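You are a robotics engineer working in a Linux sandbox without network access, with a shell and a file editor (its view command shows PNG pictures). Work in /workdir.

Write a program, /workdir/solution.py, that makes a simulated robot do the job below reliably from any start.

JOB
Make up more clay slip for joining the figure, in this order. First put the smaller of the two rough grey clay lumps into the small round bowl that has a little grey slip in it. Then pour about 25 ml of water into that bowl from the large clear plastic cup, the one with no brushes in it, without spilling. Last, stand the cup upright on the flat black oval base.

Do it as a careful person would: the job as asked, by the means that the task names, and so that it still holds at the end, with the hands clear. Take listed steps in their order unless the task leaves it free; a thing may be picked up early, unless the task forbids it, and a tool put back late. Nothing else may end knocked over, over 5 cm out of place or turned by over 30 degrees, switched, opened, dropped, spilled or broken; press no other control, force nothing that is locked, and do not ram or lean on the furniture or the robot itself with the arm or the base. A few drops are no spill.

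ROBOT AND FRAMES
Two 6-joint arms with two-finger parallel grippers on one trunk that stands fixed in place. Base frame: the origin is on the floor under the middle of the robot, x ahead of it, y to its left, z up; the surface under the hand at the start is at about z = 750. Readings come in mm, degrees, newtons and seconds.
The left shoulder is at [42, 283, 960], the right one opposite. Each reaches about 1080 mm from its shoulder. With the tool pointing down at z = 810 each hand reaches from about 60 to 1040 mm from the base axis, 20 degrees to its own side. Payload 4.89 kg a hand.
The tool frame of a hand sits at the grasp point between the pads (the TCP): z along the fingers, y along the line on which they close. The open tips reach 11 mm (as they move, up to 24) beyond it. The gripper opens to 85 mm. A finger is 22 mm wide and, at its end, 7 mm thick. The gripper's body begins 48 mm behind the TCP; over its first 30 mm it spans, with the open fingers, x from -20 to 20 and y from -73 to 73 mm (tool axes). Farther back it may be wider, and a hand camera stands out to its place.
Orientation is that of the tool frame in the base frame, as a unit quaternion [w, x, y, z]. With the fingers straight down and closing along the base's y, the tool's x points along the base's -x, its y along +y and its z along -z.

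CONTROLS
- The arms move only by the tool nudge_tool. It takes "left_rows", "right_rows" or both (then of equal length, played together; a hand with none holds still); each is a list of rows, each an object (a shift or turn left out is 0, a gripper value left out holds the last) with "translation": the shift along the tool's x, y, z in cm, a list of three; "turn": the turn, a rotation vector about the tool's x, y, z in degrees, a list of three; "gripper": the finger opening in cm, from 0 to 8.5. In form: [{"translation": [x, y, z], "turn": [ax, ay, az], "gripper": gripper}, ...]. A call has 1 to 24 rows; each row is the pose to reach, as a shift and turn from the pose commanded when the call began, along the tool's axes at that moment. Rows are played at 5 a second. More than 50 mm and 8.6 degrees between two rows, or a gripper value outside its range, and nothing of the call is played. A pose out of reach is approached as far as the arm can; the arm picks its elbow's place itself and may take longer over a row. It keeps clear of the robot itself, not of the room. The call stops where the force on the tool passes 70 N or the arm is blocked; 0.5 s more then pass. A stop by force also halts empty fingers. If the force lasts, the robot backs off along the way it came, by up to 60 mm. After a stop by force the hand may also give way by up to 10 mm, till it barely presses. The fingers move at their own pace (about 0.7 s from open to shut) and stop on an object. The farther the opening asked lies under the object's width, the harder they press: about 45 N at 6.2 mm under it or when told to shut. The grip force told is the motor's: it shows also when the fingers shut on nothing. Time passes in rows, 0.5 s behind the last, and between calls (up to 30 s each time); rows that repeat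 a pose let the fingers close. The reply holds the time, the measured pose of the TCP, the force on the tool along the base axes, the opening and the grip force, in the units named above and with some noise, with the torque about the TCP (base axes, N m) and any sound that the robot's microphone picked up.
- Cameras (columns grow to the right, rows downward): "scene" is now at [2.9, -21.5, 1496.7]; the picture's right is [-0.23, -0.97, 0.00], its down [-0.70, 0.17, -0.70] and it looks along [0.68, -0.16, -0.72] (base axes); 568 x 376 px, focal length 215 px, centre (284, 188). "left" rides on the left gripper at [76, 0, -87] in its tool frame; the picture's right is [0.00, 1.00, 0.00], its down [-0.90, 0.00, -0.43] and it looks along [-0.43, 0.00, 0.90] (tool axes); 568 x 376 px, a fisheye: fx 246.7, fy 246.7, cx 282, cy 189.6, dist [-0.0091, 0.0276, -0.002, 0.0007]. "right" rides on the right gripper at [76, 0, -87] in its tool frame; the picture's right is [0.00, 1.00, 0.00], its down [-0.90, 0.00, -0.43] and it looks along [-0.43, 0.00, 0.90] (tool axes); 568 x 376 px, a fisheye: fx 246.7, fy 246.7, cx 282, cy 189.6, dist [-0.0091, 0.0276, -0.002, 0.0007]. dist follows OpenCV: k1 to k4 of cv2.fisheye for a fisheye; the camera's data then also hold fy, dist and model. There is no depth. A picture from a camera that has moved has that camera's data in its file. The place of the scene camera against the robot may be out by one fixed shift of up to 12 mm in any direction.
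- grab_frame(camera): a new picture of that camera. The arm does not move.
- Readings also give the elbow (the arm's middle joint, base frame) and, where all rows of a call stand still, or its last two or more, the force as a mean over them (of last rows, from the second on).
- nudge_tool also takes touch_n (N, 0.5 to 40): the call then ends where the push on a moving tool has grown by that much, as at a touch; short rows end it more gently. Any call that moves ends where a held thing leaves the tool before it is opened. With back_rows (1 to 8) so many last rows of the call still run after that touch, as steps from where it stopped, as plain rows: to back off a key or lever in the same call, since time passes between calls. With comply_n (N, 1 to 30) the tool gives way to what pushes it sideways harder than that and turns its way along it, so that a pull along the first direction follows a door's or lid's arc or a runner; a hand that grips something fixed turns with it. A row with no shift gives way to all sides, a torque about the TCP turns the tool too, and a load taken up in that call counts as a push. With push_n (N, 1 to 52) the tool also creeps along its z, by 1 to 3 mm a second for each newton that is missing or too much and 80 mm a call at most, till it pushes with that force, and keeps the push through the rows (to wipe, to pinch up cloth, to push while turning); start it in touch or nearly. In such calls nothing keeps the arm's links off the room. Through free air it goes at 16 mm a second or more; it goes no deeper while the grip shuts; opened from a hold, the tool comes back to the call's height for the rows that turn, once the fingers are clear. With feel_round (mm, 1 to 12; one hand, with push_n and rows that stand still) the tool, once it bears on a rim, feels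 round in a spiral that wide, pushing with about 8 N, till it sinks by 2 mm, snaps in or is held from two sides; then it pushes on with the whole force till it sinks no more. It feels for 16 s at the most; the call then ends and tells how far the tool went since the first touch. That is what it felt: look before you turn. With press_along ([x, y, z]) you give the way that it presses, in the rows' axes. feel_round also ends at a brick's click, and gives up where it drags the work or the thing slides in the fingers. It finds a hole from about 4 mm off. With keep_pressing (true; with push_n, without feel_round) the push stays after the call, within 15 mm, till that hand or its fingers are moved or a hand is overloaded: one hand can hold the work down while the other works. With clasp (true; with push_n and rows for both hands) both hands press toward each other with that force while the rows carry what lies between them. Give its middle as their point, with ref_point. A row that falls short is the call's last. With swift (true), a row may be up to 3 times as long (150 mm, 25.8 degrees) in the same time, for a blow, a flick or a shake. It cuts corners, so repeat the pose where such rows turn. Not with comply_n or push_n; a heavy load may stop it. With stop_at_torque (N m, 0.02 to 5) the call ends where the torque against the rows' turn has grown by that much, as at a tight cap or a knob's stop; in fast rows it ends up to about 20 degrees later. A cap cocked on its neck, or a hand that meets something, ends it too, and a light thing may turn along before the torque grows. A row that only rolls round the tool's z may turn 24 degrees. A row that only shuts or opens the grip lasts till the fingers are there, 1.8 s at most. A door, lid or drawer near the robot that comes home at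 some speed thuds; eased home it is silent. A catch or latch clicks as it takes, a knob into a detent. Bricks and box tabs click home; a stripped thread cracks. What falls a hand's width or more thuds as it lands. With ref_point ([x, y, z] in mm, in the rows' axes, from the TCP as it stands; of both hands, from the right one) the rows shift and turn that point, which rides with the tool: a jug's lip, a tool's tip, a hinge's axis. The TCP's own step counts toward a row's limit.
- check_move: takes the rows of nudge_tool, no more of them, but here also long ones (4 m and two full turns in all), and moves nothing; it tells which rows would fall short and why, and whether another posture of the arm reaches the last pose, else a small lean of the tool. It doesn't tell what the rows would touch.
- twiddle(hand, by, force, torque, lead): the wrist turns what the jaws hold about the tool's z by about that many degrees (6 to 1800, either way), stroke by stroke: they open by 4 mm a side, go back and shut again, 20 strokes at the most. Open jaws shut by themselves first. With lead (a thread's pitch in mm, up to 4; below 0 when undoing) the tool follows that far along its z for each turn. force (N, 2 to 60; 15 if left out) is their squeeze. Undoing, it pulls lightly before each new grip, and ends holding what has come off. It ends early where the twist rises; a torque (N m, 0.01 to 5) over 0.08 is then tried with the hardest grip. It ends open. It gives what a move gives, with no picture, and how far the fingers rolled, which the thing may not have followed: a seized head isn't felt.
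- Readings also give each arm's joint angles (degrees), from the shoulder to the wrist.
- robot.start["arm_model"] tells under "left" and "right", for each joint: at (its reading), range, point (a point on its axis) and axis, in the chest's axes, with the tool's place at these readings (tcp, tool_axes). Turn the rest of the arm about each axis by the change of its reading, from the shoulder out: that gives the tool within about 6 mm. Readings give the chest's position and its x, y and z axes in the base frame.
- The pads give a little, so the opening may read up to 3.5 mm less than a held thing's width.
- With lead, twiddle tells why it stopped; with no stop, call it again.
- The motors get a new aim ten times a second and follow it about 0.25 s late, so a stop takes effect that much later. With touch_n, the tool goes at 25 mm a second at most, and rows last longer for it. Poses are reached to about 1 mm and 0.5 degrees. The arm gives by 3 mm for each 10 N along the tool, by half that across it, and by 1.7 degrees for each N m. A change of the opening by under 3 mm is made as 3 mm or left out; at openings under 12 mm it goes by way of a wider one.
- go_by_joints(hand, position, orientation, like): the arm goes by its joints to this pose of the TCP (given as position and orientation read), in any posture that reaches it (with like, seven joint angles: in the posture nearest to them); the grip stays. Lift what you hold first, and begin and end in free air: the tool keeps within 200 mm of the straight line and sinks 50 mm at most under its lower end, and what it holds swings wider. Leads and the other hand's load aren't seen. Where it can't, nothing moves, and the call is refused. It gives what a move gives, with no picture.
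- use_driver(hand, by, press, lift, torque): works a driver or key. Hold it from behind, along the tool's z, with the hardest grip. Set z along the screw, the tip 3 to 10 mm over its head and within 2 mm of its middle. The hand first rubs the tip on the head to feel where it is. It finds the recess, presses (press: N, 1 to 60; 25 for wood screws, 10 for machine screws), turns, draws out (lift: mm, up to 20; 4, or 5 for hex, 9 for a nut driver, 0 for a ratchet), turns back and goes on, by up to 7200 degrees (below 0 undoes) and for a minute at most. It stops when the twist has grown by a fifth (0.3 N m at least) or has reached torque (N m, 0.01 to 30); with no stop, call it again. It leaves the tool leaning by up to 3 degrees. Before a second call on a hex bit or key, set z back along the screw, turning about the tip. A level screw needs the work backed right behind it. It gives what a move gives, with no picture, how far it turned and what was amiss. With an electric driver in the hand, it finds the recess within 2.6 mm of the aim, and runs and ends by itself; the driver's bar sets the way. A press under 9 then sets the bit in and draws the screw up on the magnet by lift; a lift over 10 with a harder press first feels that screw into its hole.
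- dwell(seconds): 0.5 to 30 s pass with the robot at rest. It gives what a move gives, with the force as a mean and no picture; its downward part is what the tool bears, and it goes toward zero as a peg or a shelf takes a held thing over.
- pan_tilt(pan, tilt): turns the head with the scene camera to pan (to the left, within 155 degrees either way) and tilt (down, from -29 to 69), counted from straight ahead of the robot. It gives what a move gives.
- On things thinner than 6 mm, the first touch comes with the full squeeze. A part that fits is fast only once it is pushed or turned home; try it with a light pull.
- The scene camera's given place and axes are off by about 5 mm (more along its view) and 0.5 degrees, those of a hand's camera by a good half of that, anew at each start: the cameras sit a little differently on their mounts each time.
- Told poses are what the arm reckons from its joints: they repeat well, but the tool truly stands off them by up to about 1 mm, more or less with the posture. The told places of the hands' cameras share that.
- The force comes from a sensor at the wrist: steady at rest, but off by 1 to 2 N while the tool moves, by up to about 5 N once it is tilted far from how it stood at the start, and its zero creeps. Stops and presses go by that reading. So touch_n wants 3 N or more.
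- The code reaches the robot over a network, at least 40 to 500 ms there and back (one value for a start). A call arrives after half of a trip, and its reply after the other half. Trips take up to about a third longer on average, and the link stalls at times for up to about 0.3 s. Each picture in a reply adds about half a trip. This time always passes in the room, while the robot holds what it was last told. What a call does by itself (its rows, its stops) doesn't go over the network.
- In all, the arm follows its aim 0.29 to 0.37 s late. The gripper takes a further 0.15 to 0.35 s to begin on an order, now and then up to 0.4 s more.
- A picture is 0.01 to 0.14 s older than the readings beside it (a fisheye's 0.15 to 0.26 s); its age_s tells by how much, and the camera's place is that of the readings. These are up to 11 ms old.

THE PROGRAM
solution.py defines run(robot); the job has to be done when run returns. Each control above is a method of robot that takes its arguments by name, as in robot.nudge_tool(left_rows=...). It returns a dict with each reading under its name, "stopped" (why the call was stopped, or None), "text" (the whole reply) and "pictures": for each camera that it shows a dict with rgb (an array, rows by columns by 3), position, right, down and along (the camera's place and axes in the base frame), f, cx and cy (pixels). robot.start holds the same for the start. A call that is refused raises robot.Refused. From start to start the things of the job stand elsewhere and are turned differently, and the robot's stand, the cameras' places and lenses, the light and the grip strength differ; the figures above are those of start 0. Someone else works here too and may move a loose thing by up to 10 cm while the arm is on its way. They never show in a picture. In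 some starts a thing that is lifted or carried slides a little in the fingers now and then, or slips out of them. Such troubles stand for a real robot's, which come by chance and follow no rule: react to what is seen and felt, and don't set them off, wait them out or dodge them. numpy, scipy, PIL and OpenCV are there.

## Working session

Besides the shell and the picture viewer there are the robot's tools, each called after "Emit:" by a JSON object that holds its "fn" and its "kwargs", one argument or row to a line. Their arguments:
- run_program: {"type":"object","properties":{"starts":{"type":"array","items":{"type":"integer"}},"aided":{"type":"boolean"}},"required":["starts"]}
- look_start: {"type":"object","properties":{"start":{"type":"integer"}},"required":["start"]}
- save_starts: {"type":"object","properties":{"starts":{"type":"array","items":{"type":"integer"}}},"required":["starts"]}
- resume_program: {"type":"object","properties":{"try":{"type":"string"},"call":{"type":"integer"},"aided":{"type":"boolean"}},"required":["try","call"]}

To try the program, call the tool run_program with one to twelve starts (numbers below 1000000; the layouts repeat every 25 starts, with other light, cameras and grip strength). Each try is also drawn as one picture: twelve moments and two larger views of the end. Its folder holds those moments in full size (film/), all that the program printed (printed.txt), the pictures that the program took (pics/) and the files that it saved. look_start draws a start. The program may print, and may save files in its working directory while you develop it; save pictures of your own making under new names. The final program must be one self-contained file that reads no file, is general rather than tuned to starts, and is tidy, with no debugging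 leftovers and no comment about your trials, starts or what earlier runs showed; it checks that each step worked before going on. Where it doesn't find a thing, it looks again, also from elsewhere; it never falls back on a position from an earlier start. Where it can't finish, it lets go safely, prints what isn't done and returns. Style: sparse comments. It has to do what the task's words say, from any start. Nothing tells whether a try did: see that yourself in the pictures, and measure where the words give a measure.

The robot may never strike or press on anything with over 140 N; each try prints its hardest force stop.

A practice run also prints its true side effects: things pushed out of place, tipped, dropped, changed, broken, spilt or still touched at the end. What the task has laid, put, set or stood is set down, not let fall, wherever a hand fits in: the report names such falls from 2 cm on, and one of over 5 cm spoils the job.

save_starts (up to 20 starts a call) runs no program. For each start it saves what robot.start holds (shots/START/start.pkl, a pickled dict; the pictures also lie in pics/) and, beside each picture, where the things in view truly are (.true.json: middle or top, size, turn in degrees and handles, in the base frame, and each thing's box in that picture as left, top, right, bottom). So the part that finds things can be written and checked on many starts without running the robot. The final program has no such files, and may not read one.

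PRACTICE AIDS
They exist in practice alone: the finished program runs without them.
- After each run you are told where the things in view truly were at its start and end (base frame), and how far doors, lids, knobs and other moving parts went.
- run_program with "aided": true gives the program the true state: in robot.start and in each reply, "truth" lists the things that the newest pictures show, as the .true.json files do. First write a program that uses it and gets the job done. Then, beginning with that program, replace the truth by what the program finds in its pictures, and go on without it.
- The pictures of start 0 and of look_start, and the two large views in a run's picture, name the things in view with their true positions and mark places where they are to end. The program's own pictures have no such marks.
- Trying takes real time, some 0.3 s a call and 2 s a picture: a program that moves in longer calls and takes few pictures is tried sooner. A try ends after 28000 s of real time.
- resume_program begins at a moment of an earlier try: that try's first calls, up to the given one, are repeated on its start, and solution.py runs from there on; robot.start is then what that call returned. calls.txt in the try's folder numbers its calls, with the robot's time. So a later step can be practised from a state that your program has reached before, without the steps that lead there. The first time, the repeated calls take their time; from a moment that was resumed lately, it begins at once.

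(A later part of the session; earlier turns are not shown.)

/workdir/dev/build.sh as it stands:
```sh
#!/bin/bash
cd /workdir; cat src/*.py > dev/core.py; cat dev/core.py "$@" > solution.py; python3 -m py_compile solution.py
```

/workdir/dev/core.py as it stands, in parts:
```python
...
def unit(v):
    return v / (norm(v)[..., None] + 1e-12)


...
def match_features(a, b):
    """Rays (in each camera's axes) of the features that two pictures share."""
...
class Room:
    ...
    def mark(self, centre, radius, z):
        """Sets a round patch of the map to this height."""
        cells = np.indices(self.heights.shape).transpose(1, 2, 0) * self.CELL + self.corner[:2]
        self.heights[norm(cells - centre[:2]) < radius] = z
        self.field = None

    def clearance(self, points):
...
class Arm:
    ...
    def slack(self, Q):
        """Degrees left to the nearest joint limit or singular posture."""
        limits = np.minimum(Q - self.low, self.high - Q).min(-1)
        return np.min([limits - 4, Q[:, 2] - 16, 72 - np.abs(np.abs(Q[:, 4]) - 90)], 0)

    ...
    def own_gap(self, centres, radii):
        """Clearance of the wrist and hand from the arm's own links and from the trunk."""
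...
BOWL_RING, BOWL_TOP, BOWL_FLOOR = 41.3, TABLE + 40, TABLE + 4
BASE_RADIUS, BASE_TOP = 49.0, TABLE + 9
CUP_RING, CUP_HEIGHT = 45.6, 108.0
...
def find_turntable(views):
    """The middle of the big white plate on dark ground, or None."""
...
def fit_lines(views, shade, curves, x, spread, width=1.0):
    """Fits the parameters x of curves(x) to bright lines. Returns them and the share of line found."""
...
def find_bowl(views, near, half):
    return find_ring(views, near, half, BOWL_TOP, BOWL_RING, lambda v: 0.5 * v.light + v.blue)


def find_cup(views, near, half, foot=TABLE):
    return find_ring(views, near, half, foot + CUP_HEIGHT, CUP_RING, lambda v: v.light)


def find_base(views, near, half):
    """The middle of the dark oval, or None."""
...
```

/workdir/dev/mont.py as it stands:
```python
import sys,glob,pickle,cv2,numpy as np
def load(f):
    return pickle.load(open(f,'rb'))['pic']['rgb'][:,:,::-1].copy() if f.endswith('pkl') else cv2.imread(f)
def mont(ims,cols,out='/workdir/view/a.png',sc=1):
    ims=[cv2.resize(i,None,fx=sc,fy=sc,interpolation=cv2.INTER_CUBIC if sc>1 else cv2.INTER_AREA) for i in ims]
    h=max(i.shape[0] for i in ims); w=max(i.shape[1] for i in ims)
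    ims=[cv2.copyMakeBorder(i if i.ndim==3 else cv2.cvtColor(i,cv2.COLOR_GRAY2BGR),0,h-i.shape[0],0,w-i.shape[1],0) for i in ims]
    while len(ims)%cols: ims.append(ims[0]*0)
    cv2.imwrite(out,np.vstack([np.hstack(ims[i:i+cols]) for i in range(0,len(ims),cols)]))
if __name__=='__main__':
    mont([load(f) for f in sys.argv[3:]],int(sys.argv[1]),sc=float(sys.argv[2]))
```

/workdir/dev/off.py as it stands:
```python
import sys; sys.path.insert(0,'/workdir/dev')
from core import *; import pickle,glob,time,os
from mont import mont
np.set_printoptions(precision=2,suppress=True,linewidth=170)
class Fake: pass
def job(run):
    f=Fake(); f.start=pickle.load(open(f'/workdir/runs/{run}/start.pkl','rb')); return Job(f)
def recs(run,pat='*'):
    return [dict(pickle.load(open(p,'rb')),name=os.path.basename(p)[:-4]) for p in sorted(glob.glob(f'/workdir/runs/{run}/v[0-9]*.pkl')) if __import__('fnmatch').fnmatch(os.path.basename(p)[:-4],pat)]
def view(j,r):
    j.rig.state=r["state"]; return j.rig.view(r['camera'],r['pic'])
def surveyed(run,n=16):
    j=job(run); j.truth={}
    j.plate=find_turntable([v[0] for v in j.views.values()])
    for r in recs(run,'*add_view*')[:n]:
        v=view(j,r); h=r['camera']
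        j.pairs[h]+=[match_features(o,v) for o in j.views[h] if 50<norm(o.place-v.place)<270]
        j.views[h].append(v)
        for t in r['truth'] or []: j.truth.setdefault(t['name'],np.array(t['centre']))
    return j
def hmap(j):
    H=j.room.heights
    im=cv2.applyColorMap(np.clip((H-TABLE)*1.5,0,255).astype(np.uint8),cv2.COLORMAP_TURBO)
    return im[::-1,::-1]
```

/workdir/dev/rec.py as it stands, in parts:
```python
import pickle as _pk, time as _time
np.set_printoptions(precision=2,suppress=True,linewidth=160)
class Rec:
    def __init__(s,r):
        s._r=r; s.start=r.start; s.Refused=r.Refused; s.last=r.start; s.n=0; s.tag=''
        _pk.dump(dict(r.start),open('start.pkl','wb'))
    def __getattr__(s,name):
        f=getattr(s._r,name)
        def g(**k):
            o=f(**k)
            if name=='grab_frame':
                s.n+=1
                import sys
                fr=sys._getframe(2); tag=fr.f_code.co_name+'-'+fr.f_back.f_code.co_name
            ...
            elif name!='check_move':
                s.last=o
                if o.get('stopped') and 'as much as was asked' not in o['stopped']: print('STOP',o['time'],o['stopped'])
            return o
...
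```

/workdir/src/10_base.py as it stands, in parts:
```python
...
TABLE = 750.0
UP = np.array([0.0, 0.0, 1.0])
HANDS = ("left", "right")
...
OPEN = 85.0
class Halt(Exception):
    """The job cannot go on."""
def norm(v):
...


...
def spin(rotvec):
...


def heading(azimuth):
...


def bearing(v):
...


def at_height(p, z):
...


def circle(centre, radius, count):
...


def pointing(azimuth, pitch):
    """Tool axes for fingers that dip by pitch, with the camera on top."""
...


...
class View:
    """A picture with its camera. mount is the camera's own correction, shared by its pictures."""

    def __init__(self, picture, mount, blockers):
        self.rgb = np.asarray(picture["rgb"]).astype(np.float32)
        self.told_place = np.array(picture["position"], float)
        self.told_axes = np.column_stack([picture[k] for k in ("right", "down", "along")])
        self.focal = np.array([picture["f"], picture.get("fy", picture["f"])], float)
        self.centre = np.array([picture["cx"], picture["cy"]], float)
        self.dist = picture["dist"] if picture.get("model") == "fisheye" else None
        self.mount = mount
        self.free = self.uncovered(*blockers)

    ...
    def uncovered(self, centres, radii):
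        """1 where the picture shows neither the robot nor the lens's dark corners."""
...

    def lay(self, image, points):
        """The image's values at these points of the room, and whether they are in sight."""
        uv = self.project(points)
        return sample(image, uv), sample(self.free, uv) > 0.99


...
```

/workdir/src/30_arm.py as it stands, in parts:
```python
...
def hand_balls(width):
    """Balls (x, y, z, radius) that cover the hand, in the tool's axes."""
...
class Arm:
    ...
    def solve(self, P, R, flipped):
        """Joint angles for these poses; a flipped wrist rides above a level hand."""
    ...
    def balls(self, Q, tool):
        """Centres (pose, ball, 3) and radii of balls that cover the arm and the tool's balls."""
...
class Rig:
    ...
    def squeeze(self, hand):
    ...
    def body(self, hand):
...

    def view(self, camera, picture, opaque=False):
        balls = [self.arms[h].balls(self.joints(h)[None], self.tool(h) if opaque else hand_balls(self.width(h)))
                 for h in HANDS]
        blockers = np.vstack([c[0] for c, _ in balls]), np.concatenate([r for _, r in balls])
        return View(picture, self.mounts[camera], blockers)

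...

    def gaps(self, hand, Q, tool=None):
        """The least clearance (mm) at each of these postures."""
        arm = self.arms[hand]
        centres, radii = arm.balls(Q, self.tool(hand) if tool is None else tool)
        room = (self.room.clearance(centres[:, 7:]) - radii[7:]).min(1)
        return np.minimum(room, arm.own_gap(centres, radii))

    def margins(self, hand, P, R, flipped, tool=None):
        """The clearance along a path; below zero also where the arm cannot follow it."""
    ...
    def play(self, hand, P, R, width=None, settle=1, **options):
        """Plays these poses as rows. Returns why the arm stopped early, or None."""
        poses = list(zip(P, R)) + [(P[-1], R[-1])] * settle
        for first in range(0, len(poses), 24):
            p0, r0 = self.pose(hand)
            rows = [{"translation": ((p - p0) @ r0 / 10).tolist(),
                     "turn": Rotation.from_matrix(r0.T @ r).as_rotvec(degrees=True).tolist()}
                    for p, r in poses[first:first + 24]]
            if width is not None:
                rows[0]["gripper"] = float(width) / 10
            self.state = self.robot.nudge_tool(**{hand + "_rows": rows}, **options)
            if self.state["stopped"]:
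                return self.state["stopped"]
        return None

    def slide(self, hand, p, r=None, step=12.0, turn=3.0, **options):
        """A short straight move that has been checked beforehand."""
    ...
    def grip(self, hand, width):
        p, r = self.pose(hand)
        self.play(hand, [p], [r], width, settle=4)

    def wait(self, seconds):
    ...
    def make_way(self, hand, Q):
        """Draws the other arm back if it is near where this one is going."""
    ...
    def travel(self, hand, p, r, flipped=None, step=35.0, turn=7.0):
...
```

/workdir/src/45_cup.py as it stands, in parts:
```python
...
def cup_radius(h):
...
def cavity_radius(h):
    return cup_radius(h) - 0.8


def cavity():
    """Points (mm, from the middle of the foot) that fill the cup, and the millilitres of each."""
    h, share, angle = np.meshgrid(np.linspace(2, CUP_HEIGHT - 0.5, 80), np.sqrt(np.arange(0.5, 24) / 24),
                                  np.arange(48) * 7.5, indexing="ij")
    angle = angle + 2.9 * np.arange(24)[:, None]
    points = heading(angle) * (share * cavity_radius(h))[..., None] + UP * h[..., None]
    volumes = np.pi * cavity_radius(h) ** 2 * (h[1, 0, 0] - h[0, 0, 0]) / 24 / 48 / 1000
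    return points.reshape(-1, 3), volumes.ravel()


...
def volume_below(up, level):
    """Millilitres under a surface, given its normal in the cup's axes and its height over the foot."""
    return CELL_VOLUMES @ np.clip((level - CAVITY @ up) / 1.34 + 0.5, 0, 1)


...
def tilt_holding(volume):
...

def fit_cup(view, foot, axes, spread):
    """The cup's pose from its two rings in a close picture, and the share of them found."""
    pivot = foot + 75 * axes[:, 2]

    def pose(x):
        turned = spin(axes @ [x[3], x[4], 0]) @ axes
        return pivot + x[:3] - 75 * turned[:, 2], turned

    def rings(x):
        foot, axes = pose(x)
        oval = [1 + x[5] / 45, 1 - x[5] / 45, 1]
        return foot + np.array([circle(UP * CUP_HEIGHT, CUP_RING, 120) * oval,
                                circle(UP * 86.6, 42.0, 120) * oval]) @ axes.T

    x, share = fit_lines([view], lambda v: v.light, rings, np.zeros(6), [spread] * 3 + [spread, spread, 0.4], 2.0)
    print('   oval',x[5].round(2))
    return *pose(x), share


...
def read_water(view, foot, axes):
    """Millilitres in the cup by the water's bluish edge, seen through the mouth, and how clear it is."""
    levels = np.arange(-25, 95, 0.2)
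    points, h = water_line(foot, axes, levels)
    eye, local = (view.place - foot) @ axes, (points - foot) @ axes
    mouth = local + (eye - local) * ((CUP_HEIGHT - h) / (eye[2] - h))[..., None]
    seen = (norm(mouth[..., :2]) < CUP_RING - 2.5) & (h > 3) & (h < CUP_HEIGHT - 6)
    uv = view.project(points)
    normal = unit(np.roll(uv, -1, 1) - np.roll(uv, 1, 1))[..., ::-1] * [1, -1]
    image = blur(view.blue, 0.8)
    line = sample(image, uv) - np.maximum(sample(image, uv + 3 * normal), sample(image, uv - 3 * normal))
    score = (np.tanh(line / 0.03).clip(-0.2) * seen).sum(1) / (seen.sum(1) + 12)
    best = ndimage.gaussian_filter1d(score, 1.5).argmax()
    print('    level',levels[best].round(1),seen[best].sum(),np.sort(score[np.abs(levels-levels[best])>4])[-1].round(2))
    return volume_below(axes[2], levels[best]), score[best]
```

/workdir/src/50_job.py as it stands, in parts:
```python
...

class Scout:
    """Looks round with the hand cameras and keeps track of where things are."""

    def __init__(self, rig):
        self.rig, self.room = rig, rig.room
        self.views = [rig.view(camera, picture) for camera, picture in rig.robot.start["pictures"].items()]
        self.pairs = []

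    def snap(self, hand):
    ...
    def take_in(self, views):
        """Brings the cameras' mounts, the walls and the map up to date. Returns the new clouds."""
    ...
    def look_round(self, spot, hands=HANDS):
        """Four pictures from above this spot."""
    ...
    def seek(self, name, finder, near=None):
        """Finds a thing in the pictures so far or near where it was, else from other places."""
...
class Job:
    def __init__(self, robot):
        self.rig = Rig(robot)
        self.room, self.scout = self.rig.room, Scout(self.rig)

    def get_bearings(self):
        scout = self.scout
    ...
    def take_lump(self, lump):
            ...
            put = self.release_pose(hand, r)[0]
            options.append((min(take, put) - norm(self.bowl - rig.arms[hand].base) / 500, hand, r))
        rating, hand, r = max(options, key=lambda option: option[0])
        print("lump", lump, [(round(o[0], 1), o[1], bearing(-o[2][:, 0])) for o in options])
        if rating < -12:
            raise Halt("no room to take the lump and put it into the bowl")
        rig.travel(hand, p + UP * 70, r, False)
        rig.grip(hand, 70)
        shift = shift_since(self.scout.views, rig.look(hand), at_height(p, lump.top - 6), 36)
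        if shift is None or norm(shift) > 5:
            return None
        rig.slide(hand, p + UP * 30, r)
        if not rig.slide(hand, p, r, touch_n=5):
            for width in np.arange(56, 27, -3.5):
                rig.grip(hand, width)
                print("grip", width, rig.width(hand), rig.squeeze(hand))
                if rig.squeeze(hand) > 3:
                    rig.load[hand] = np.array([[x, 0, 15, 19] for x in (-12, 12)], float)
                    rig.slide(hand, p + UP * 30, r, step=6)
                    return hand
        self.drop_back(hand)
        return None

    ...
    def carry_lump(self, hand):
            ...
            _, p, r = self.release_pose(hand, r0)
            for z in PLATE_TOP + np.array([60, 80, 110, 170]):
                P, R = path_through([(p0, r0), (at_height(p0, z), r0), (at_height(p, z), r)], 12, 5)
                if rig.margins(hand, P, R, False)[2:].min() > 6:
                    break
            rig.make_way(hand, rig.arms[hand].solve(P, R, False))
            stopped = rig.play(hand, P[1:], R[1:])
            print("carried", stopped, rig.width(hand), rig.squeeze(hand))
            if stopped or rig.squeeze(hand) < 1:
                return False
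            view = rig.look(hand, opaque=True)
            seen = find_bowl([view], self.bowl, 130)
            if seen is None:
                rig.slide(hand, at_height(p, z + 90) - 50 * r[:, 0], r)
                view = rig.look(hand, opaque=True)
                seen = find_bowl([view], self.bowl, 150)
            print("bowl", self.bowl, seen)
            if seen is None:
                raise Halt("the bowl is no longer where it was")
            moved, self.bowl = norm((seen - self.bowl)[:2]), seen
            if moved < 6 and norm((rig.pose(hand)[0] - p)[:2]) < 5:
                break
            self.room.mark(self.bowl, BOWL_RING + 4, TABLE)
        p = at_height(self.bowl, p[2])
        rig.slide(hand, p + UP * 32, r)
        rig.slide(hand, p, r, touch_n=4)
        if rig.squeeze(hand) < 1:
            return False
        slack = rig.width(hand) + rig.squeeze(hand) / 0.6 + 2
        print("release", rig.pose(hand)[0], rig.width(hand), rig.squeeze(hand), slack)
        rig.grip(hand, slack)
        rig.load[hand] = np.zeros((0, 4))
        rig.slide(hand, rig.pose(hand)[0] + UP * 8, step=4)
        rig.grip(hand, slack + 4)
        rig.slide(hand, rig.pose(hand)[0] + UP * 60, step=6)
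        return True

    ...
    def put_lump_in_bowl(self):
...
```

View /workdir/view/a.png

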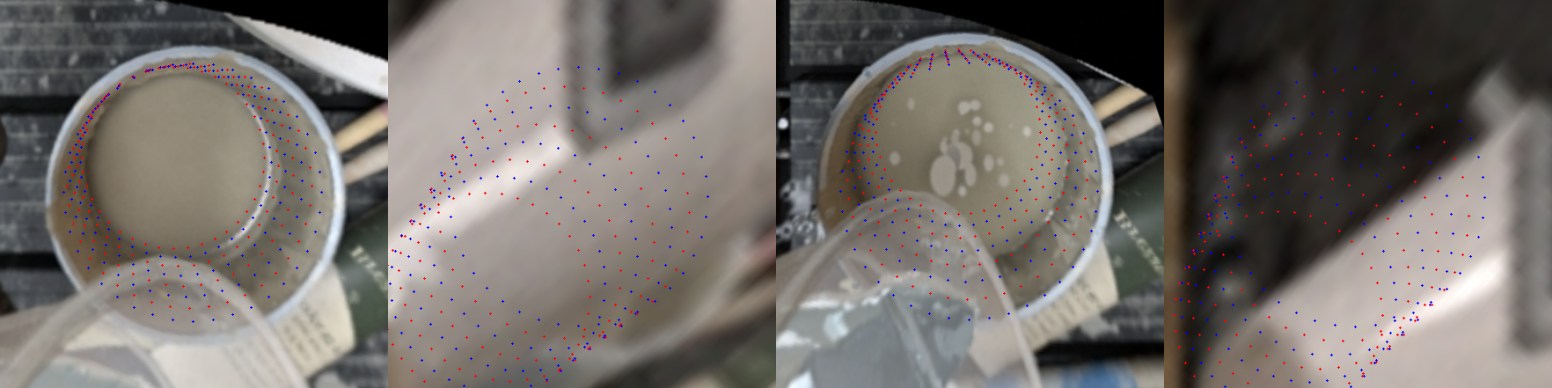

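```bash
cd /workdir && python3 - <<'E'
s=open('src/45_cup.py').read()
s=s.replace("return cup_radius(h) - 0.8","return cup_radius(h) - 1.8").replace("np.linspace(2, CUP_HEIGHT - 0.5, 80)","np.linspace(3.6, CUP_HEIGHT - 0.6, 80)").replace("/ 1.34 + 0.5","/ 1.3 + 0.5")
s=s.replace("    print('   oval',x[5].round(2))\n","").replace("    print('    level',levels[best].round(1),seen[best].sum(),np.sort(score[np.abs(levels-levels[best])>4])[-1].round(2))\n","")
s=s.replace('''def fit_cup(view, foot, axes, spread):
    """The cup's pose from its two rings in a close picture, and the share of them found."""
''','''def cup_balls():
    wall = [(*p, 7) for h in (6, 38, 72, 104) for p in circle(UP * h, cup_radius(h) - 5.5, 10)]
    return np.array(wall + [(0, 0, 33, 33), (0, 0, 70, 38)])


def fit_cup(view, foot, axes, spread, standing=False):
    """The cup's pose from its two rings in a close picture, and the share of them found."""
''').replace('''    x, share = fit_lines([view], lambda v: v.light, rings, np.zeros(6), [spread] * 3 + [spread, spread, 0.4], 2.0)
''','''    spreads = [spread, spread, 0.3, 0.05, 0.05, 0.05] if standing else [spread] * 5 + [0.4]
    x, share = fit_lines([view], lambda v: v.light, rings, np.zeros(6), spreads,
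                         np.clip(220 / norm(view.place - pivot), 1, 2))
''')
open('src/45_cup.py','w').write(s)

s=open('src/30_arm.py').read()
a=s.index('    def view(self'); b=s.index('    def gaps(')
s=s[:a]+'''    def view(self, camera, picture):
        (left, left_radii), (right, right_radii) = self.body("left"), self.body("right")
        return View(picture, self.mounts[camera], np.vstack([left, right]), np.append(left_radii, right_radii))

    def look(self, camera):
        return self.view(camera, self.robot.grab_frame(camera=camera)["pictures"][camera])

'''+s[b:]
s=s.replace('''        self.play(hand, [p], [r], width, settle=4)
''','''        if self.play(hand, [p], [r], width, settle=4):
            self.wait(1.0)

    def holding(self, hand):
        for _ in range(2):
            if self.squeeze(hand) < 0.8:
                self.wait(0.7)
        return self.squeeze(hand) >= 0.8
''')
s=s.replace('''        for first in range(0, len(poses), 24):
''','''        for first in range(0, len(poses), 24):
''')
open('src/30_arm.py','w').write(s)

s=open('src/10_base.py').read()
s=s.replace("def __init__(self, picture, mount, blockers):","def __init__(self, picture, mount, centres, radii):").replace("self.uncovered(*blockers)","self.uncovered(centres, radii)")
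s=s.replace('''    def lay(self, image, points):''','''    def unmasked(self):
        """The same picture, for what lies in front of the fingers."""
        self.free = self.uncovered(np.zeros((0, 3)), np.zeros(0))
        return self

    def lay(self, image, points):''')
open('src/10_base.py','w').write(s)

s=open('src/50_job.py').read()
s=s.replace(", opaque=True","")
s=s.replace("at_height(p, lump.top - 6), 36)","at_height(p, lump.top - 12), 36)").replace("norm(shift) > 5","norm(shift) > 6")
s=s.replace("np.arange(56, 27, -3.5)","(55, 50, 45, 40, 35, 30)").replace("if rig.squeeze(hand) > 3:","if rig.squeeze(hand) > 1.8:")
s=s.replace('''            if stopped or rig.squeeze(hand) < 1:
                return False
''','''            if not rig.holding(hand):
                return False
            if stopped:
                continue
''').replace("        if rig.squeeze(hand) < 1:\n            return False\n        slack","        if not rig.holding(hand):\n            return False\n        slack")
s=s.rstrip()+'''

    # ------------------------------------------------------------ holding the cup

    def set_hold(self, foot, axes):
        """Notes how the cup sits in the hand, given its pose in the tool's axes."""
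        self.hold, balls = (foot, axes), cup_balls()
        return np.c_[foot + balls[:, :3] @ axes.T, balls[:, 3]]

    def upright(self, foot, azimuth):
        """The hand's pose that holds the cup upright with its foot here."""
        r = pointing(azimuth, GRIP_PITCH)
        r = spin(np.degrees(np.cross(r @ self.hold[1][:, 2], UP))) @ r
        return foot - r @ self.hold[0], r

    def least_margin(self, hand, poses, tool=None):
        return self.rig.margins(hand, *map(np.array, zip(*poses)), True, tool).min()

    def plan_grasp(self, foot):
        """The hand and azimuth with most room to take the cup, pour from it and stand it."""
        axes = pointing(0, GRIP_PITCH).T
        load = self.set_hold(axes @ (-UP * GRIP_HEIGHT) + [0, 0, 3], axes)
        loaded, options = np.vstack([hand_balls(74), load]), []
        for hand in HANDS:
            later = min(self.plan_pour(hand, loaded)[0], self.plan_stand(hand, self.base, loaded)[0])
            natural = bearing(foot - self.rig.arms[hand].base)
            for turn in range(-120, 121, 6):
                p, r = self.upright(foot, natural + turn)
                poses = [(p - back * r[:, 2] + up * UP, r)
                         for back, up in ((0, 150), (0, 70), (0, 0), (35, 0), (70, 0), (70, 70), (70, 150))]
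                room = min(self.least_margin(hand, poses, hand_balls(OPEN)), 30) - abs(turn) / 40
                options.append((room + min(later - 10, 0), hand, natural + turn))
        rating, hand, azimuth = max(options)
        print("grasp", rating, hand, azimuth, max(o for o in options if o[1] != hand))
        if rating < -3:
            raise Halt("no room to take the cup and pour from it")
        return hand, azimuth

    def reach_cup(self, hand, foot, azimuth):
        """Brings the open fingers round the cup. Returns its foot, or None if it was not there."""
        rig = self.rig
        p, r = self.upright(foot, azimuth)
        if rig.width(hand) < OPEN - 1:
            rig.grip(hand, OPEN)
        rig.travel(hand, p - 70 * r[:, 2] + 150 * UP, r, True)
        for back, up in ((70, 90), (70, 0), (35, 0), (0, 0)):
            p = self.upright(foot, azimuth)[0] - back * r[:, 2] + up * UP
            rig.make_way(hand, rig.arms[hand].solve(p[None], r[None], True))
            touched = rig.slide(hand, p, r, **({"touch_n": 4} if back < 70 else {}))
            seen, _, share = fit_cup(rig.look(hand).unmasked(), foot, np.eye(3), 3.0, standing=True)
            print("reach", back, up, touched, seen - foot, round(share, 2))
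            if touched or share < 0.6 or norm(seen - foot) > (10 if back == 70 else 3.5):
                self.withdraw(hand, 70 - back)
                return None
            foot = at_height(seen, foot[2])
        return foot

    def withdraw(self, hand, back):
        p, r = self.rig.pose(hand)
        if back:
            self.rig.slide(hand, p - back * r[:, 2], r, step=8)
        self.rig.slide(hand, at_height(p - back * r[:, 2], TABLE + 220), r, step=20)

    def squeeze_cup(self, hand):
        """Closes on the thin cup firmly enough to hold it, and no more."""
        width = 72.5
        for _ in range(5):
            self.rig.grip(hand, 79)
            self.rig.grip(hand, width)
            force = self.rig.squeeze(hand)
            print("squeeze", width, self.rig.width(hand), force)
            if 5.5 < force < 11:
                return True
            width = max(width + np.clip((force - 8) / 3.5, -1.5, 2), 69.5)
        return False

    def take_cup(self, level=TABLE):
        rig = self.rig
        for _ in range(4):
            near = self.cup
            self.cup = self.scout.seek("clear cup", lambda *where: find_cup(*where, level), near)
            for spot in (near, self.cup):
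                self.room.mark(spot, CUP_RING + 10, TABLE)
            foot = at_height(self.cup, level)
            hand, azimuth = self.plan_grasp(foot)
            foot = self.reach_cup(hand, foot, azimuth)
            if foot is None:
                continue
            if self.squeeze_cup(hand):
                p, r = rig.pose(hand)
                rig.load[hand] = self.set_hold((foot - p) @ r, r.T @ spin(UP * azimuth))
                self.hand = hand
                rig.slide(hand, p + UP * 20, r, step=4)
                if rig.holding(hand):
                    rig.slide(hand, p + UP * 150, r)
                    self.watch_cup()
                    return
                rig.slide(hand, p, r, touch_n=4)
            self.open_on_cup(hand)
        raise Halt("the cup could not be taken")

    def open_on_cup(self, hand):
        self.rig.grip(hand, OPEN)
        self.rig.load[hand], self.hand = np.zeros((0, 4)), None
        self.withdraw(hand, 70)

    def watch_cup(self):
        """Looks how the cup sits in the fingers now. Returns the picture and the cup's pose."""
        rig, hand = self.rig, self.hand
        for spread in (2.0, 4.0, 7.0):
            if not rig.holding(hand):
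                raise Halt("the cup slipped out of the fingers")
            view, (p, r) = rig.look(hand).unmasked(), rig.pose(hand)
            foot, axes, share = fit_cup(view, p + r @ self.hold[0], r @ self.hold[1], spread)
            foot, axes, share = fit_cup(view, foot, axes, 1.0)
            r0 = pointing(0, GRIP_PITCH) @ r.T
            print("  watch", round(share, 2), r0 @ (foot - p), r0 @ axes[:, 2] * 57.3, rig.squeeze(hand))
            if share > 0.75:
                rig.load[hand] = self.set_hold((foot - p) @ r, r.T @ axes)
                break
        return view, p + r @ self.hold[0], r @ self.hold[1]

    def carry_cup(self, p, r):
        self.rig.travel(self.hand, p, r, step=20, turn=5)

    def look_past_cup(self, name, finder, near):
        """Finds a thing near where it was, with the cup held to one side of it."""
        rig, hand = self.rig, self.hand
        here, axes = rig.pose(hand)
        for height in (110, 170, 250):
            poses = [self.upright(at_height(near, TABLE + height) + heading(a + side) * (70 + 0.7 * height), a)
                     for a in bearing(axes[:, 2]) + np.arange(-90, 91, 30) for side in (-105, 105)]
            poses = [pose for pose in poses if self.least_margin(hand, [pose]) > 20]
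            poses.sort(key=lambda pose: norm(pose[0] - here) + 100 * norm(pose[1][:, 2] - axes[:, 2]))
            for pose in poses[:1] + poses[-1:]:
                self.carry_cup(*pose)
                found = finder([rig.look(hand)], near, 130)
                print("past", name, near, found)
                if found is not None:
                    return found
        raise Halt(f"the {name} was not found again")

    # ------------------------------------------------------------ pouring

    def pouring_pose(self, plan, tilt):
        """The cup tipped sideways, with its lip over the bowl."""
        azimuth, side, lift = plan
        way, (p, r) = heading(azimuth + side), self.upright(np.zeros(3), azimuth)
        tipped = spin(np.cross(UP, way) * tilt)
        lip = at_height(self.bowl - way * (8 + 40 * max(0, 1 - tilt / 55)),
                        BOWL_TOP + lift + max(3 + 140 * np.cos(np.radians(tilt + 8)), 14))
        return lip + tipped @ (p - way * CUP_RING - UP * CUP_HEIGHT), tipped @ r

    def reading_pose(self, plan, tilt=20):
        """The cup tipped forward, so that the camera looks in on the water."""
        p, r = self.pouring_pose(plan, 0)
        return p + 25 * UP - 20 * heading(plan[0]), spin(heading(plan[0] + 90) * tilt) @ r

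    def plan_pour(self, hand, tool=None):
        natural, options = bearing(self.bowl - self.rig.arms[hand].base), []
        for turn, side, lift in itertools.product(range(-90, 91, 10), (-90, -75, -60, 60, 75, 90), (0, 12)):
            plan = natural + turn, side, lift
            poses = [self.reading_pose(plan)] + [self.pouring_pose(plan, t) for t in (0, 20, 40, 55, 68, 80)]
            room = min(self.least_margin(hand, poses, tool), 16)
            options.append((room - (90 - abs(side)) / 12 - lift / 4 - abs(turn) / 60, plan))
        return max(options)

    def measure_water(self, plan):
        readings = []
        for tilt in (0, 10, 15, 20, 25, 30):
            self.rig.slide(self.hand, *self.reading_pose(plan, tilt), settle=5)
            volume, clear = read_water(*self.watch_cup())
            print("water", tilt, round(volume, 1), round(clear, 2))
            if clear > 0.2 and tilt >= 15:
                readings.append(volume)
        if not readings:
            raise Halt("the water in the cup could not be seen")
        return np.median(readings)

    def tip(self, plan, start, end, step):
        tilts = np.linspace(start, end, int(abs(end - start) / step) + 2)[1:]
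        return self.rig.play(self.hand, *zip(*[self.pouring_pose(plan, t) for t in tilts]))

    def pour_to(self, plan, tilt):
        """Tips the cup this far and back. False if the bowl had moved and nothing was poured."""
        rig, hand = self.rig, self.hand
        rig.slide(hand, *self.pouring_pose(plan, 0))
        now, ready = 0, True
        for stop in (tilt - 38, tilt - 14):
            ready = not self.tip(plan, now, stop, 3)
            now, seen = stop, find_bowl([rig.look(hand)], self.bowl, 30)
            print("bowl", stop, self.bowl, seen)
            ready = ready and seen is not None and norm((seen - self.bowl)[:2]) < 7
            if not ready:
                break
            self.bowl = seen
        if ready and not self.tip(plan, now, tilt - 7, 1.5) and not self.tip(plan, tilt - 7, tilt, 0.5):
            now = tilt
            rig.wait(4)
            rig.look(hand)
        self.tip(plan, now, 0, 3)
        return ready

    def start_pouring(self):
        rating, plan = self.plan_pour(self.hand)
        print("pour plan", rating, plan)
        if rating < -5:
            raise Halt("no room to pour")
        self.carry_cup(*self.pouring_pose(plan, 0))
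        return plan

    def pour_water(self):
        """Pours in stages, and learns from each how far the cup has to be tipped."""
        plan = self.start_pouring()
        full, poured, extra = self.measure_water(plan), 0, 3.0
        for _ in range(8):
            tilt = tilt_holding(full - (WATER if poured > 3 else 0.6 * WATER)) + extra
            if not self.pour_to(plan, tilt):
                self.room.mark(self.bowl, BOWL_RING + 5, TABLE)
                self.bowl = self.look_past_cup("slip bowl", find_bowl, self.bowl)
                self.room.mark(self.bowl, BOWL_RING + 3, BOWL_TOP)
                plan = self.start_pouring()
                continue
            poured = full - self.measure_water(plan)
            print("POUR", round(tilt, 1), "extra", round(extra, 1), "full", round(full, 1), "poured", round(poured, 1),
                  "->", round(tilt - tilt_holding(full - poured), 1))
            if poured > WATER - 2.5:
                return
            extra = tilt - tilt_holding(full - poured) if poured > 3 else extra + 1.5
        raise Halt(f"only {poured:.0f} ml of water were poured")

    # ------------------------------------------------------------ standing the cup

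    def plan_stand(self, hand, foot, tool=None):
        natural, options = bearing(foot - self.rig.arms[hand].base), []
        for turn in range(-140, 141, 7):
            p, r = self.upright(foot, natural + turn)
            empty = [(p - back * r[:, 2] + up * UP, r) for back, up in ((0, 0), (35, 0), (70, 0), (70, 130))]
            room = min(self.least_margin(hand, empty, hand_balls(OPEN)),
                       self.least_margin(hand, [(p + up * UP, r) for up in (35, 120)], tool), 25)
            options.append((room - abs(turn) / 40, natural + turn))
        return max(options)

    def set_cup_down(self, foot):
        rig, hand = self.rig, self.hand
        rating, azimuth = self.plan_stand(hand, foot)
        print("stand", rating, azimuth)
        if rating < -3:
            raise Halt("no room to stand the cup")
        self.carry_cup(*self.upright(foot + 45 * UP, azimuth))
        self.watch_cup()
        rig.look(hand)
        rig.slide(hand, *self.upright(foot + 8 * UP, azimuth), step=6)
        self.watch_cup()
        touched = rig.slide(hand, *self.upright(foot - 12 * UP, azimuth), step=1.5, touch_n=3.5)
        p, r = rig.pose(hand)
        print("down", touched, p + r @ self.hold[0] - foot, rig.state[hand + "_contact_force"], rig.squeeze(hand))
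        self.open_on_cup(hand)
        self.cup = foot + CUP_HEIGHT * UP

    def stand_cup(self):
        self.base = self.look_past_cup("oval base", find_base, self.base)
        self.set_cup_down(self.base)


'''
s=s.replace('''class Scout:''','''WATER = 25.0
GRIP_PITCH, GRIP_HEIGHT = 18.0, 55.0


class Scout:''')
s=s.replace('''        self.room, self.scout = self.rig.room, Scout(self.rig)
''','''        self.room, self.scout = self.rig.room, Scout(self.rig)
        self.hand = None
''')
open('src/50_job.py','w').write(s)
E
sed -i 's/v=View(r\[.pic.\],np.zeros(6),(np.zeros((0,3)),np.zeros(0)))/v=View(r["pic"],np.zeros(6),np.zeros((0,3)),np.zeros(0))/' dev/t7.py
cat > dev/t11.py <<'E'
from off import *
for s in (2,11,14,20):
    j=job(f'010_start{s}'); sc=j.scout
    R=recs(f'010_start{s}','*snap*')
    for r in R:
        v=view(j,r); sc.pairs+=[match_features(o,v) for o in sc.views if o.mount is v.mount and 50<norm(o.place-v.place)<270]; sc.views.append(v)
    sc.plate=find_turntable(sc.views); sc.take_in(sc.views[5:19]); sc.take_in(sc.views[-4:])
    j.bowl=find_bowl(sc.views[:19],sc.plate,500); j.cup=find_cup(sc.views,sc.plate,500); j.base=find_base(sc.views,sc.plate,650)
    j.room.mark(j.bowl,BOWL_RING+12,TABLE); j.room.mark(j.bowl,BOWL_RING+3,BOWL_TOP); j.room.mark(j.cup,CUP_RING+10,TABLE)
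    t=time.time(); h,az=j.plan_grasp(at_height(j.cup,TABLE))
    tool=np.vstack([hand_balls(74),j.set_hold(*j.hold)])
    print(s,round(time.time()-t,1),j.plan_pour(h,tool),j.plan_stand(h,j.base,tool))
E
dev/build.sh; cd dev; python3 t11.py
```

```text
grasp 5.562287139892578 right 38.91190870771206 (np.float64(-6.372118377685547), 'left', np.float64(-44.218569214590154))
2 1.1 (11.583333333333334, (np.float64(42.69104637780446), -75, 12)) (np.float64(15.30869317699954), np.float64(10.0636713009687))
grasp -1.0635833740234375 right -92.05355872427288 (np.float64(-142.0), 'left', np.float64(-76.1447954477892))
11 1.1 (np.float64(11.00707809728585), (np.float64(-8.194533071546434), -75, 12)) (24.475, np.float64(-110.28234539563812))
grasp 30.0 right 21.74301780337273 (np.float64(13.793206787109375), 'left', np.float64(-14.415107015769216))
14 1.0 (np.float64(10.74865468343099), (np.float64(38.043143936931905), -75, 12)) (25.0, np.float64(44.369920804715655))
grasp -0.26766433715820315 left -44.61832353074978 (np.float64(-5.227420177437017), 'right', np.float64(40.32543268643916))
20 1.0 (10.5, (np.float64(-18.305499287006974), 60, 12)) (25.0, np.float64(-66.4964159549216))
```

```bash
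cd /workdir && cat >> dev/off.py <<'E'
def rebuilt(run):
    j=job(run); sc=j.scout
    R=recs(run,'*snap*'); n=sum('survey' in r['name'] for r in R)+3
    for r in R:
        v=view(j,r); sc.pairs+=[match_features(o,v) for o in sc.views if o.mount is v.mount and 50<norm(o.place-v.place)<270]; sc.views.append(v)
    sc.plate=find_turntable(sc.views); sc.outward=unit(at_height(sc.plate,0)); sc.take_in(sc.views[5:n]); sc.take_in(sc.views[-4:])
    j.bowl=find_bowl(sc.views[:n],sc.plate,500); j.cup=find_cup(sc.views,sc.plate,500); j.base=find_base(sc.views,sc.plate,650)
    j.room.mark(j.bowl,BOWL_RING+12,TABLE); j.room.mark(j.bowl,BOWL_RING+3,BOWL_TOP); j.room.mark(j.cup,CUP_RING+10,TABLE)
    return j
def why(j,hand,poses,tool,flipped=True):
    P,R=map(np.array,zip(*poses)); arm=j.rig.arms[hand]; Q=arm.solve(P,R,flipped); c,r=arm.balls(Q,tool)
    g=j.room.clearance(c)-r; g[:,:7]=999; i,k=np.unravel_index(g.argmin(),g.shape)
    return f'room {g.min():.0f} pose{i} ball{k-39} at {c[i,k].round()} own {arm.own_gap(c,r).min():.0f} slack {arm.slack(Q).min():.0f}'
E
cat > dev/t11.py <<'E'
from off import *
ims=[]
for s in (2,11,20):
    j=rebuilt(f'010_start{s}'); foot=at_height(j.cup,TABLE)
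    h,az=j.plan_grasp(foot); print(s,foot)
    rot=-45 if s==11 else 0
    for h,azs in (('right',range(-45,70,10)),('left',range(-65,-24,10))):
      for a in azs:
        p,r=j.upright(foot,a+rot); w=why(j,h,[(p-b*r[:,2],r) for b in (0,35,70)],hand_balls(85))
        if int(w.split()[1])>-12: print('  ',h,a,w)
    tool=np.vstack([hand_balls(74),j.set_hold(*j.hold)])
    pl=j.plan_pour('right',tool)[1]
    for pl in (pl,(*pl[:2],0),(pl[0]+10,-90,0)): print(pl,why(j,'right',[j.reading_pose(pl)]+[j.pouring_pose(pl,t) for t in (0,20,40,55,68,80)],tool))
    ims.append(cv2.resize(hmap(j)[90:210,80:280] if s!=11 else hmap(j)[120:240,80:280],None,fx=3.5,fy=3.5,interpolation=cv2.INTER_NEAREST))
mont(ims,2)
E
cd dev; python3 t11.py
```

```text
grasp 5.562287139892578 right 38.91190870771206 (np.float64(-6.372118377685547), 'left', np.float64(-44.218569214590154))
2 [ 778.33 -145.57  750.  ]
   right -45 room -7 pose0 ball-1 at [667. -35. 856.] own -26 slack 4
   right -35 room -9 pose2 ball4 at [ 654. -128.  841.] own -25 slack 11
   right 35 room -1 pose1 ball12 at [ 666. -160.  838.] own 131 slack 35
   right 45 room -0 pose0 ball-1 at [ 667. -257.  856.] own 140 slack 22
   left -45 room -7 pose0 ball-1 at [667. -35. 856.] own 119 slack 45
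   left -35 room -9 pose2 ball4 at [ 654. -128.  841.] own 106 slack 46
(np.float64(42.69104637780446), -75, 12) room 16 pose6 ball4 at [522. 257. 815.] own 88 slack 33
(np.float64(42.69104637780446), -75, 0) room 10 pose6 ball3 at [527. 275. 802.] own 88 slack 34
(np.float64(52.69104637780446), -90, 0) room -1 pose6 ball4 at [530. 272. 790.] own 102 slack 35
grasp -1.0635833740234375 right -92.05355872427288 (np.float64(-142.0), 'left', np.float64(-76.1447954477892))
11 [  447.4  -1149.96   750.  ]
   right -45 room 0 pose1 ball5 at [  395. -1049.   838.] own 58 slack 45
   right 35 room -4 pose1 ball12 at [  357. -1081.   838.] own 151 slack 1
   right 45 room -3 pose1 ball11 at [  369. -1079.   832.] own 143 slack -16
   left -65 room 36 pose0 ball1 at [ 137. -545.  793.] own -7 slack -16
   left -55 room 36 pose0 ball1 at [ 159. -572.  793.] own -7 slack -16
   left -45 room 35 pose0 ball1 at [ 180. -591.  792.] own -4 slack -16
   left -35 room 35 pose0 ball1 at [ 199. -601.  792.] own 4 slack -16
   left -25 room 35 pose0 ball1 at [ 218. -603.  792.] own 12 slack -16
(np.float64(-8.194533071546434), -75, 12) room 16 pose6 ball3 at [ 572. -669.  814.] own 129 slack 0
(np.float64(-8.194533071546434), -75, 0) room 9 pose6 ball2 at [ 589. -661.  802.] own 129 slack 0
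(np.float64(1.8054669284535656), -90, 0) room -3 pose6 ball3 at [ 588. -666.  794.] own 136 slack -9
grasp -0.26766433715820315 left -44.61832353074978 (np.float64(-5.227420177437017), 'right', np.float64(40.32543268643916))
20 [ 829.53 -194.73  750.  ]
   right -45 room -0 pose0 ball-1 at [719. -84. 856.] own -27 slack 7
   right -35 room -10 pose2 ball4 at [ 705. -177.  841.] own -14 slack 16
   right 35 room -4 pose1 ball12 at [ 717. -210.  838.] own 134 slack 31
   right 45 room -0 pose0 ball15 at [ 737. -288.  848.] own 142 slack 19
   left -65 room -8 pose0 ball15 at [774. -76. 848.] own 137 slack -4
   left -55 room -5 pose0 ball15 at [754. -87. 848.] own 128 slack 15
   left -45 room -0 pose0 ball-1 at [719. -84. 856.] own 117 slack 21
   left -35 room -10 pose2 ball4 at [ 705. -177.  841.] own 105 slack 22
(np.float64(58.01916999095586), -75, 12) room 16 pose6 ball3 at [581. 208. 814.] own 114 slack 16
(np.float64(58.01916999095586), -75, 0) room 9 pose6 ball3 at [581. 208. 802.] own 114 slack 16
(np.float64(68.01916999095586), -90, 0) room -3 pose6 ball3 at [585. 224. 794.] own 123 slack 15
```

```bash
cd /workdir && python3 - <<'E'
s=open('src/50_job.py').read()
s=s.replace("GRIP_PITCH, GRIP_HEIGHT = 18.0, 55.0","GRIP_PITCH, GRIP_HEIGHT, GRIP_SHORT = 21.0, 57.0, 5.0").replace("+ [0, 0, 3], axes)","+ [0, 0, GRIP_SHORT], axes)")
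s=s.replace("room = min(self.least_margin(hand, poses, tool), 16)","room = min(self.least_margin(hand, poses, tool), 14)").replace("(90 - abs(side)) / 12 - lift / 4","(90 - abs(side)) / 12 - lift / 2")
s=s.replace("for turn in range(-120, 121, 6):","for turn in range(-120, 121, 3):").replace("min(later - 10, 0)","min(later - 5, 0)").replace("width = 72.5","width = 73.0")
open('src/50_job.py','w').write(s)
E
dev/build.sh; cd dev; python3 t11.py | grep -v "^   left"; cd ..
cat > dev/e7.py <<'E'
def run(robot):
    j=Job(Rec(robot)); t=_time.time()
    j.get_bearings()
    j.put_lump_in_bowl(); print('lump done',j.rig.state['time'])
    j.take_cup(); print('cup taken',j.rig.state['time'])
    j.pour_water(); print('poured',j.rig.state['time'])
    j.stand_cup(); print('stood',j.rig.state['time'])
    V=j.scout.look_round(j.cup); print(find_cup(V,j.cup,150,BASE_TOP),j.base)
E
dev/build.sh dev/rec.py dev/e7.py
```

```text
grasp 10.940118408203125 right 41.91190870771206 (np.float64(4.116719818115234), 'left', np.float64(-44.218569214590154))
2 [ 778.33 -145.57  750.  ]
   right -45 room 4 pose0 ball15 at [686. -53. 857.] own -21 slack 6
   right -35 room -9 pose2 ball4 at [ 654. -128.  850.] own -21 slack 13
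   right 35 room 1 pose2 ball11 at [ 654. -163.  850.] own 130 slack 36
   right 45 room 9 pose0 ball15 at [ 686. -238.  857.] own 139 slack 24
(np.float64(42.69104637780446), -60, 0) room 13 pose6 ball46 at [546. 284. 810.] own 89 slack 27
(np.float64(42.69104637780446), -60, 0) room 13 pose6 ball46 at [546. 284. 810.] own 89 slack 27
(np.float64(52.69104637780446), -90, 0) room -4 pose6 ball4 at [533. 268. 791.] own 102 slack 30
grasp 3.4862422943115234 right -92.05355872427288 (np.float64(-137.0), 'left', np.float64(-76.1447954477892))
11 [  447.4  -1149.96   750.  ]
   right -45 room 3 pose1 ball5 at [  395. -1049.   846.] own 58 slack 46
   right 35 room -2 pose2 ball11 at [  347. -1074.   850.] own 150 slack 4
   right 45 room -1 pose0 ball12 at [  379. -1079.   834.] own 142 slack -16
(np.float64(-28.194533071546434), -60, 0) room 13 pose6 ball46 at [ 606. -672.  810.] own 106 slack 16
(np.float64(-28.194533071546434), -60, 0) room 13 pose6 ball46 at [ 606. -672.  810.] own 106 slack 16
(np.float64(-18.194533071546434), -90, 0) room -13 pose3 ball58 at [ 646. -620.  859.] own 116 slack 14
grasp 7.717814574022153 right 43.32543268643916 (np.float64(6.977193450927734), 'left', np.float64(-44.61832353074978))
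20 [ 829.53 -194.73  750.  ]
   right -45 room 8 pose2 ball4 at [ 710. -156.  850.] own -23 slack 9
   right -35 room -10 pose2 ball4 at [ 705. -177.  850.] own -11 slack 18
   right 35 room 0 pose1 ball12 at [ 717. -210.  846.] own 134 slack 32
   right 45 room 8 pose0 ball15 at [ 737. -287.  857.] own 141 slack 20
(np.float64(28.01916999095586), -60, 0) room 13 pose6 ball46 at [600. 245. 810.] own 69 slack 28
(np.float64(28.01916999095586), -60, 0) room 13 pose6 ball46 at [600. 245. 810.] own 69 slack 28
(np.float64(38.01916999095586), -90, 0) room -6 pose6 ball4 at [584. 233. 791.] own 88 slack 23
```

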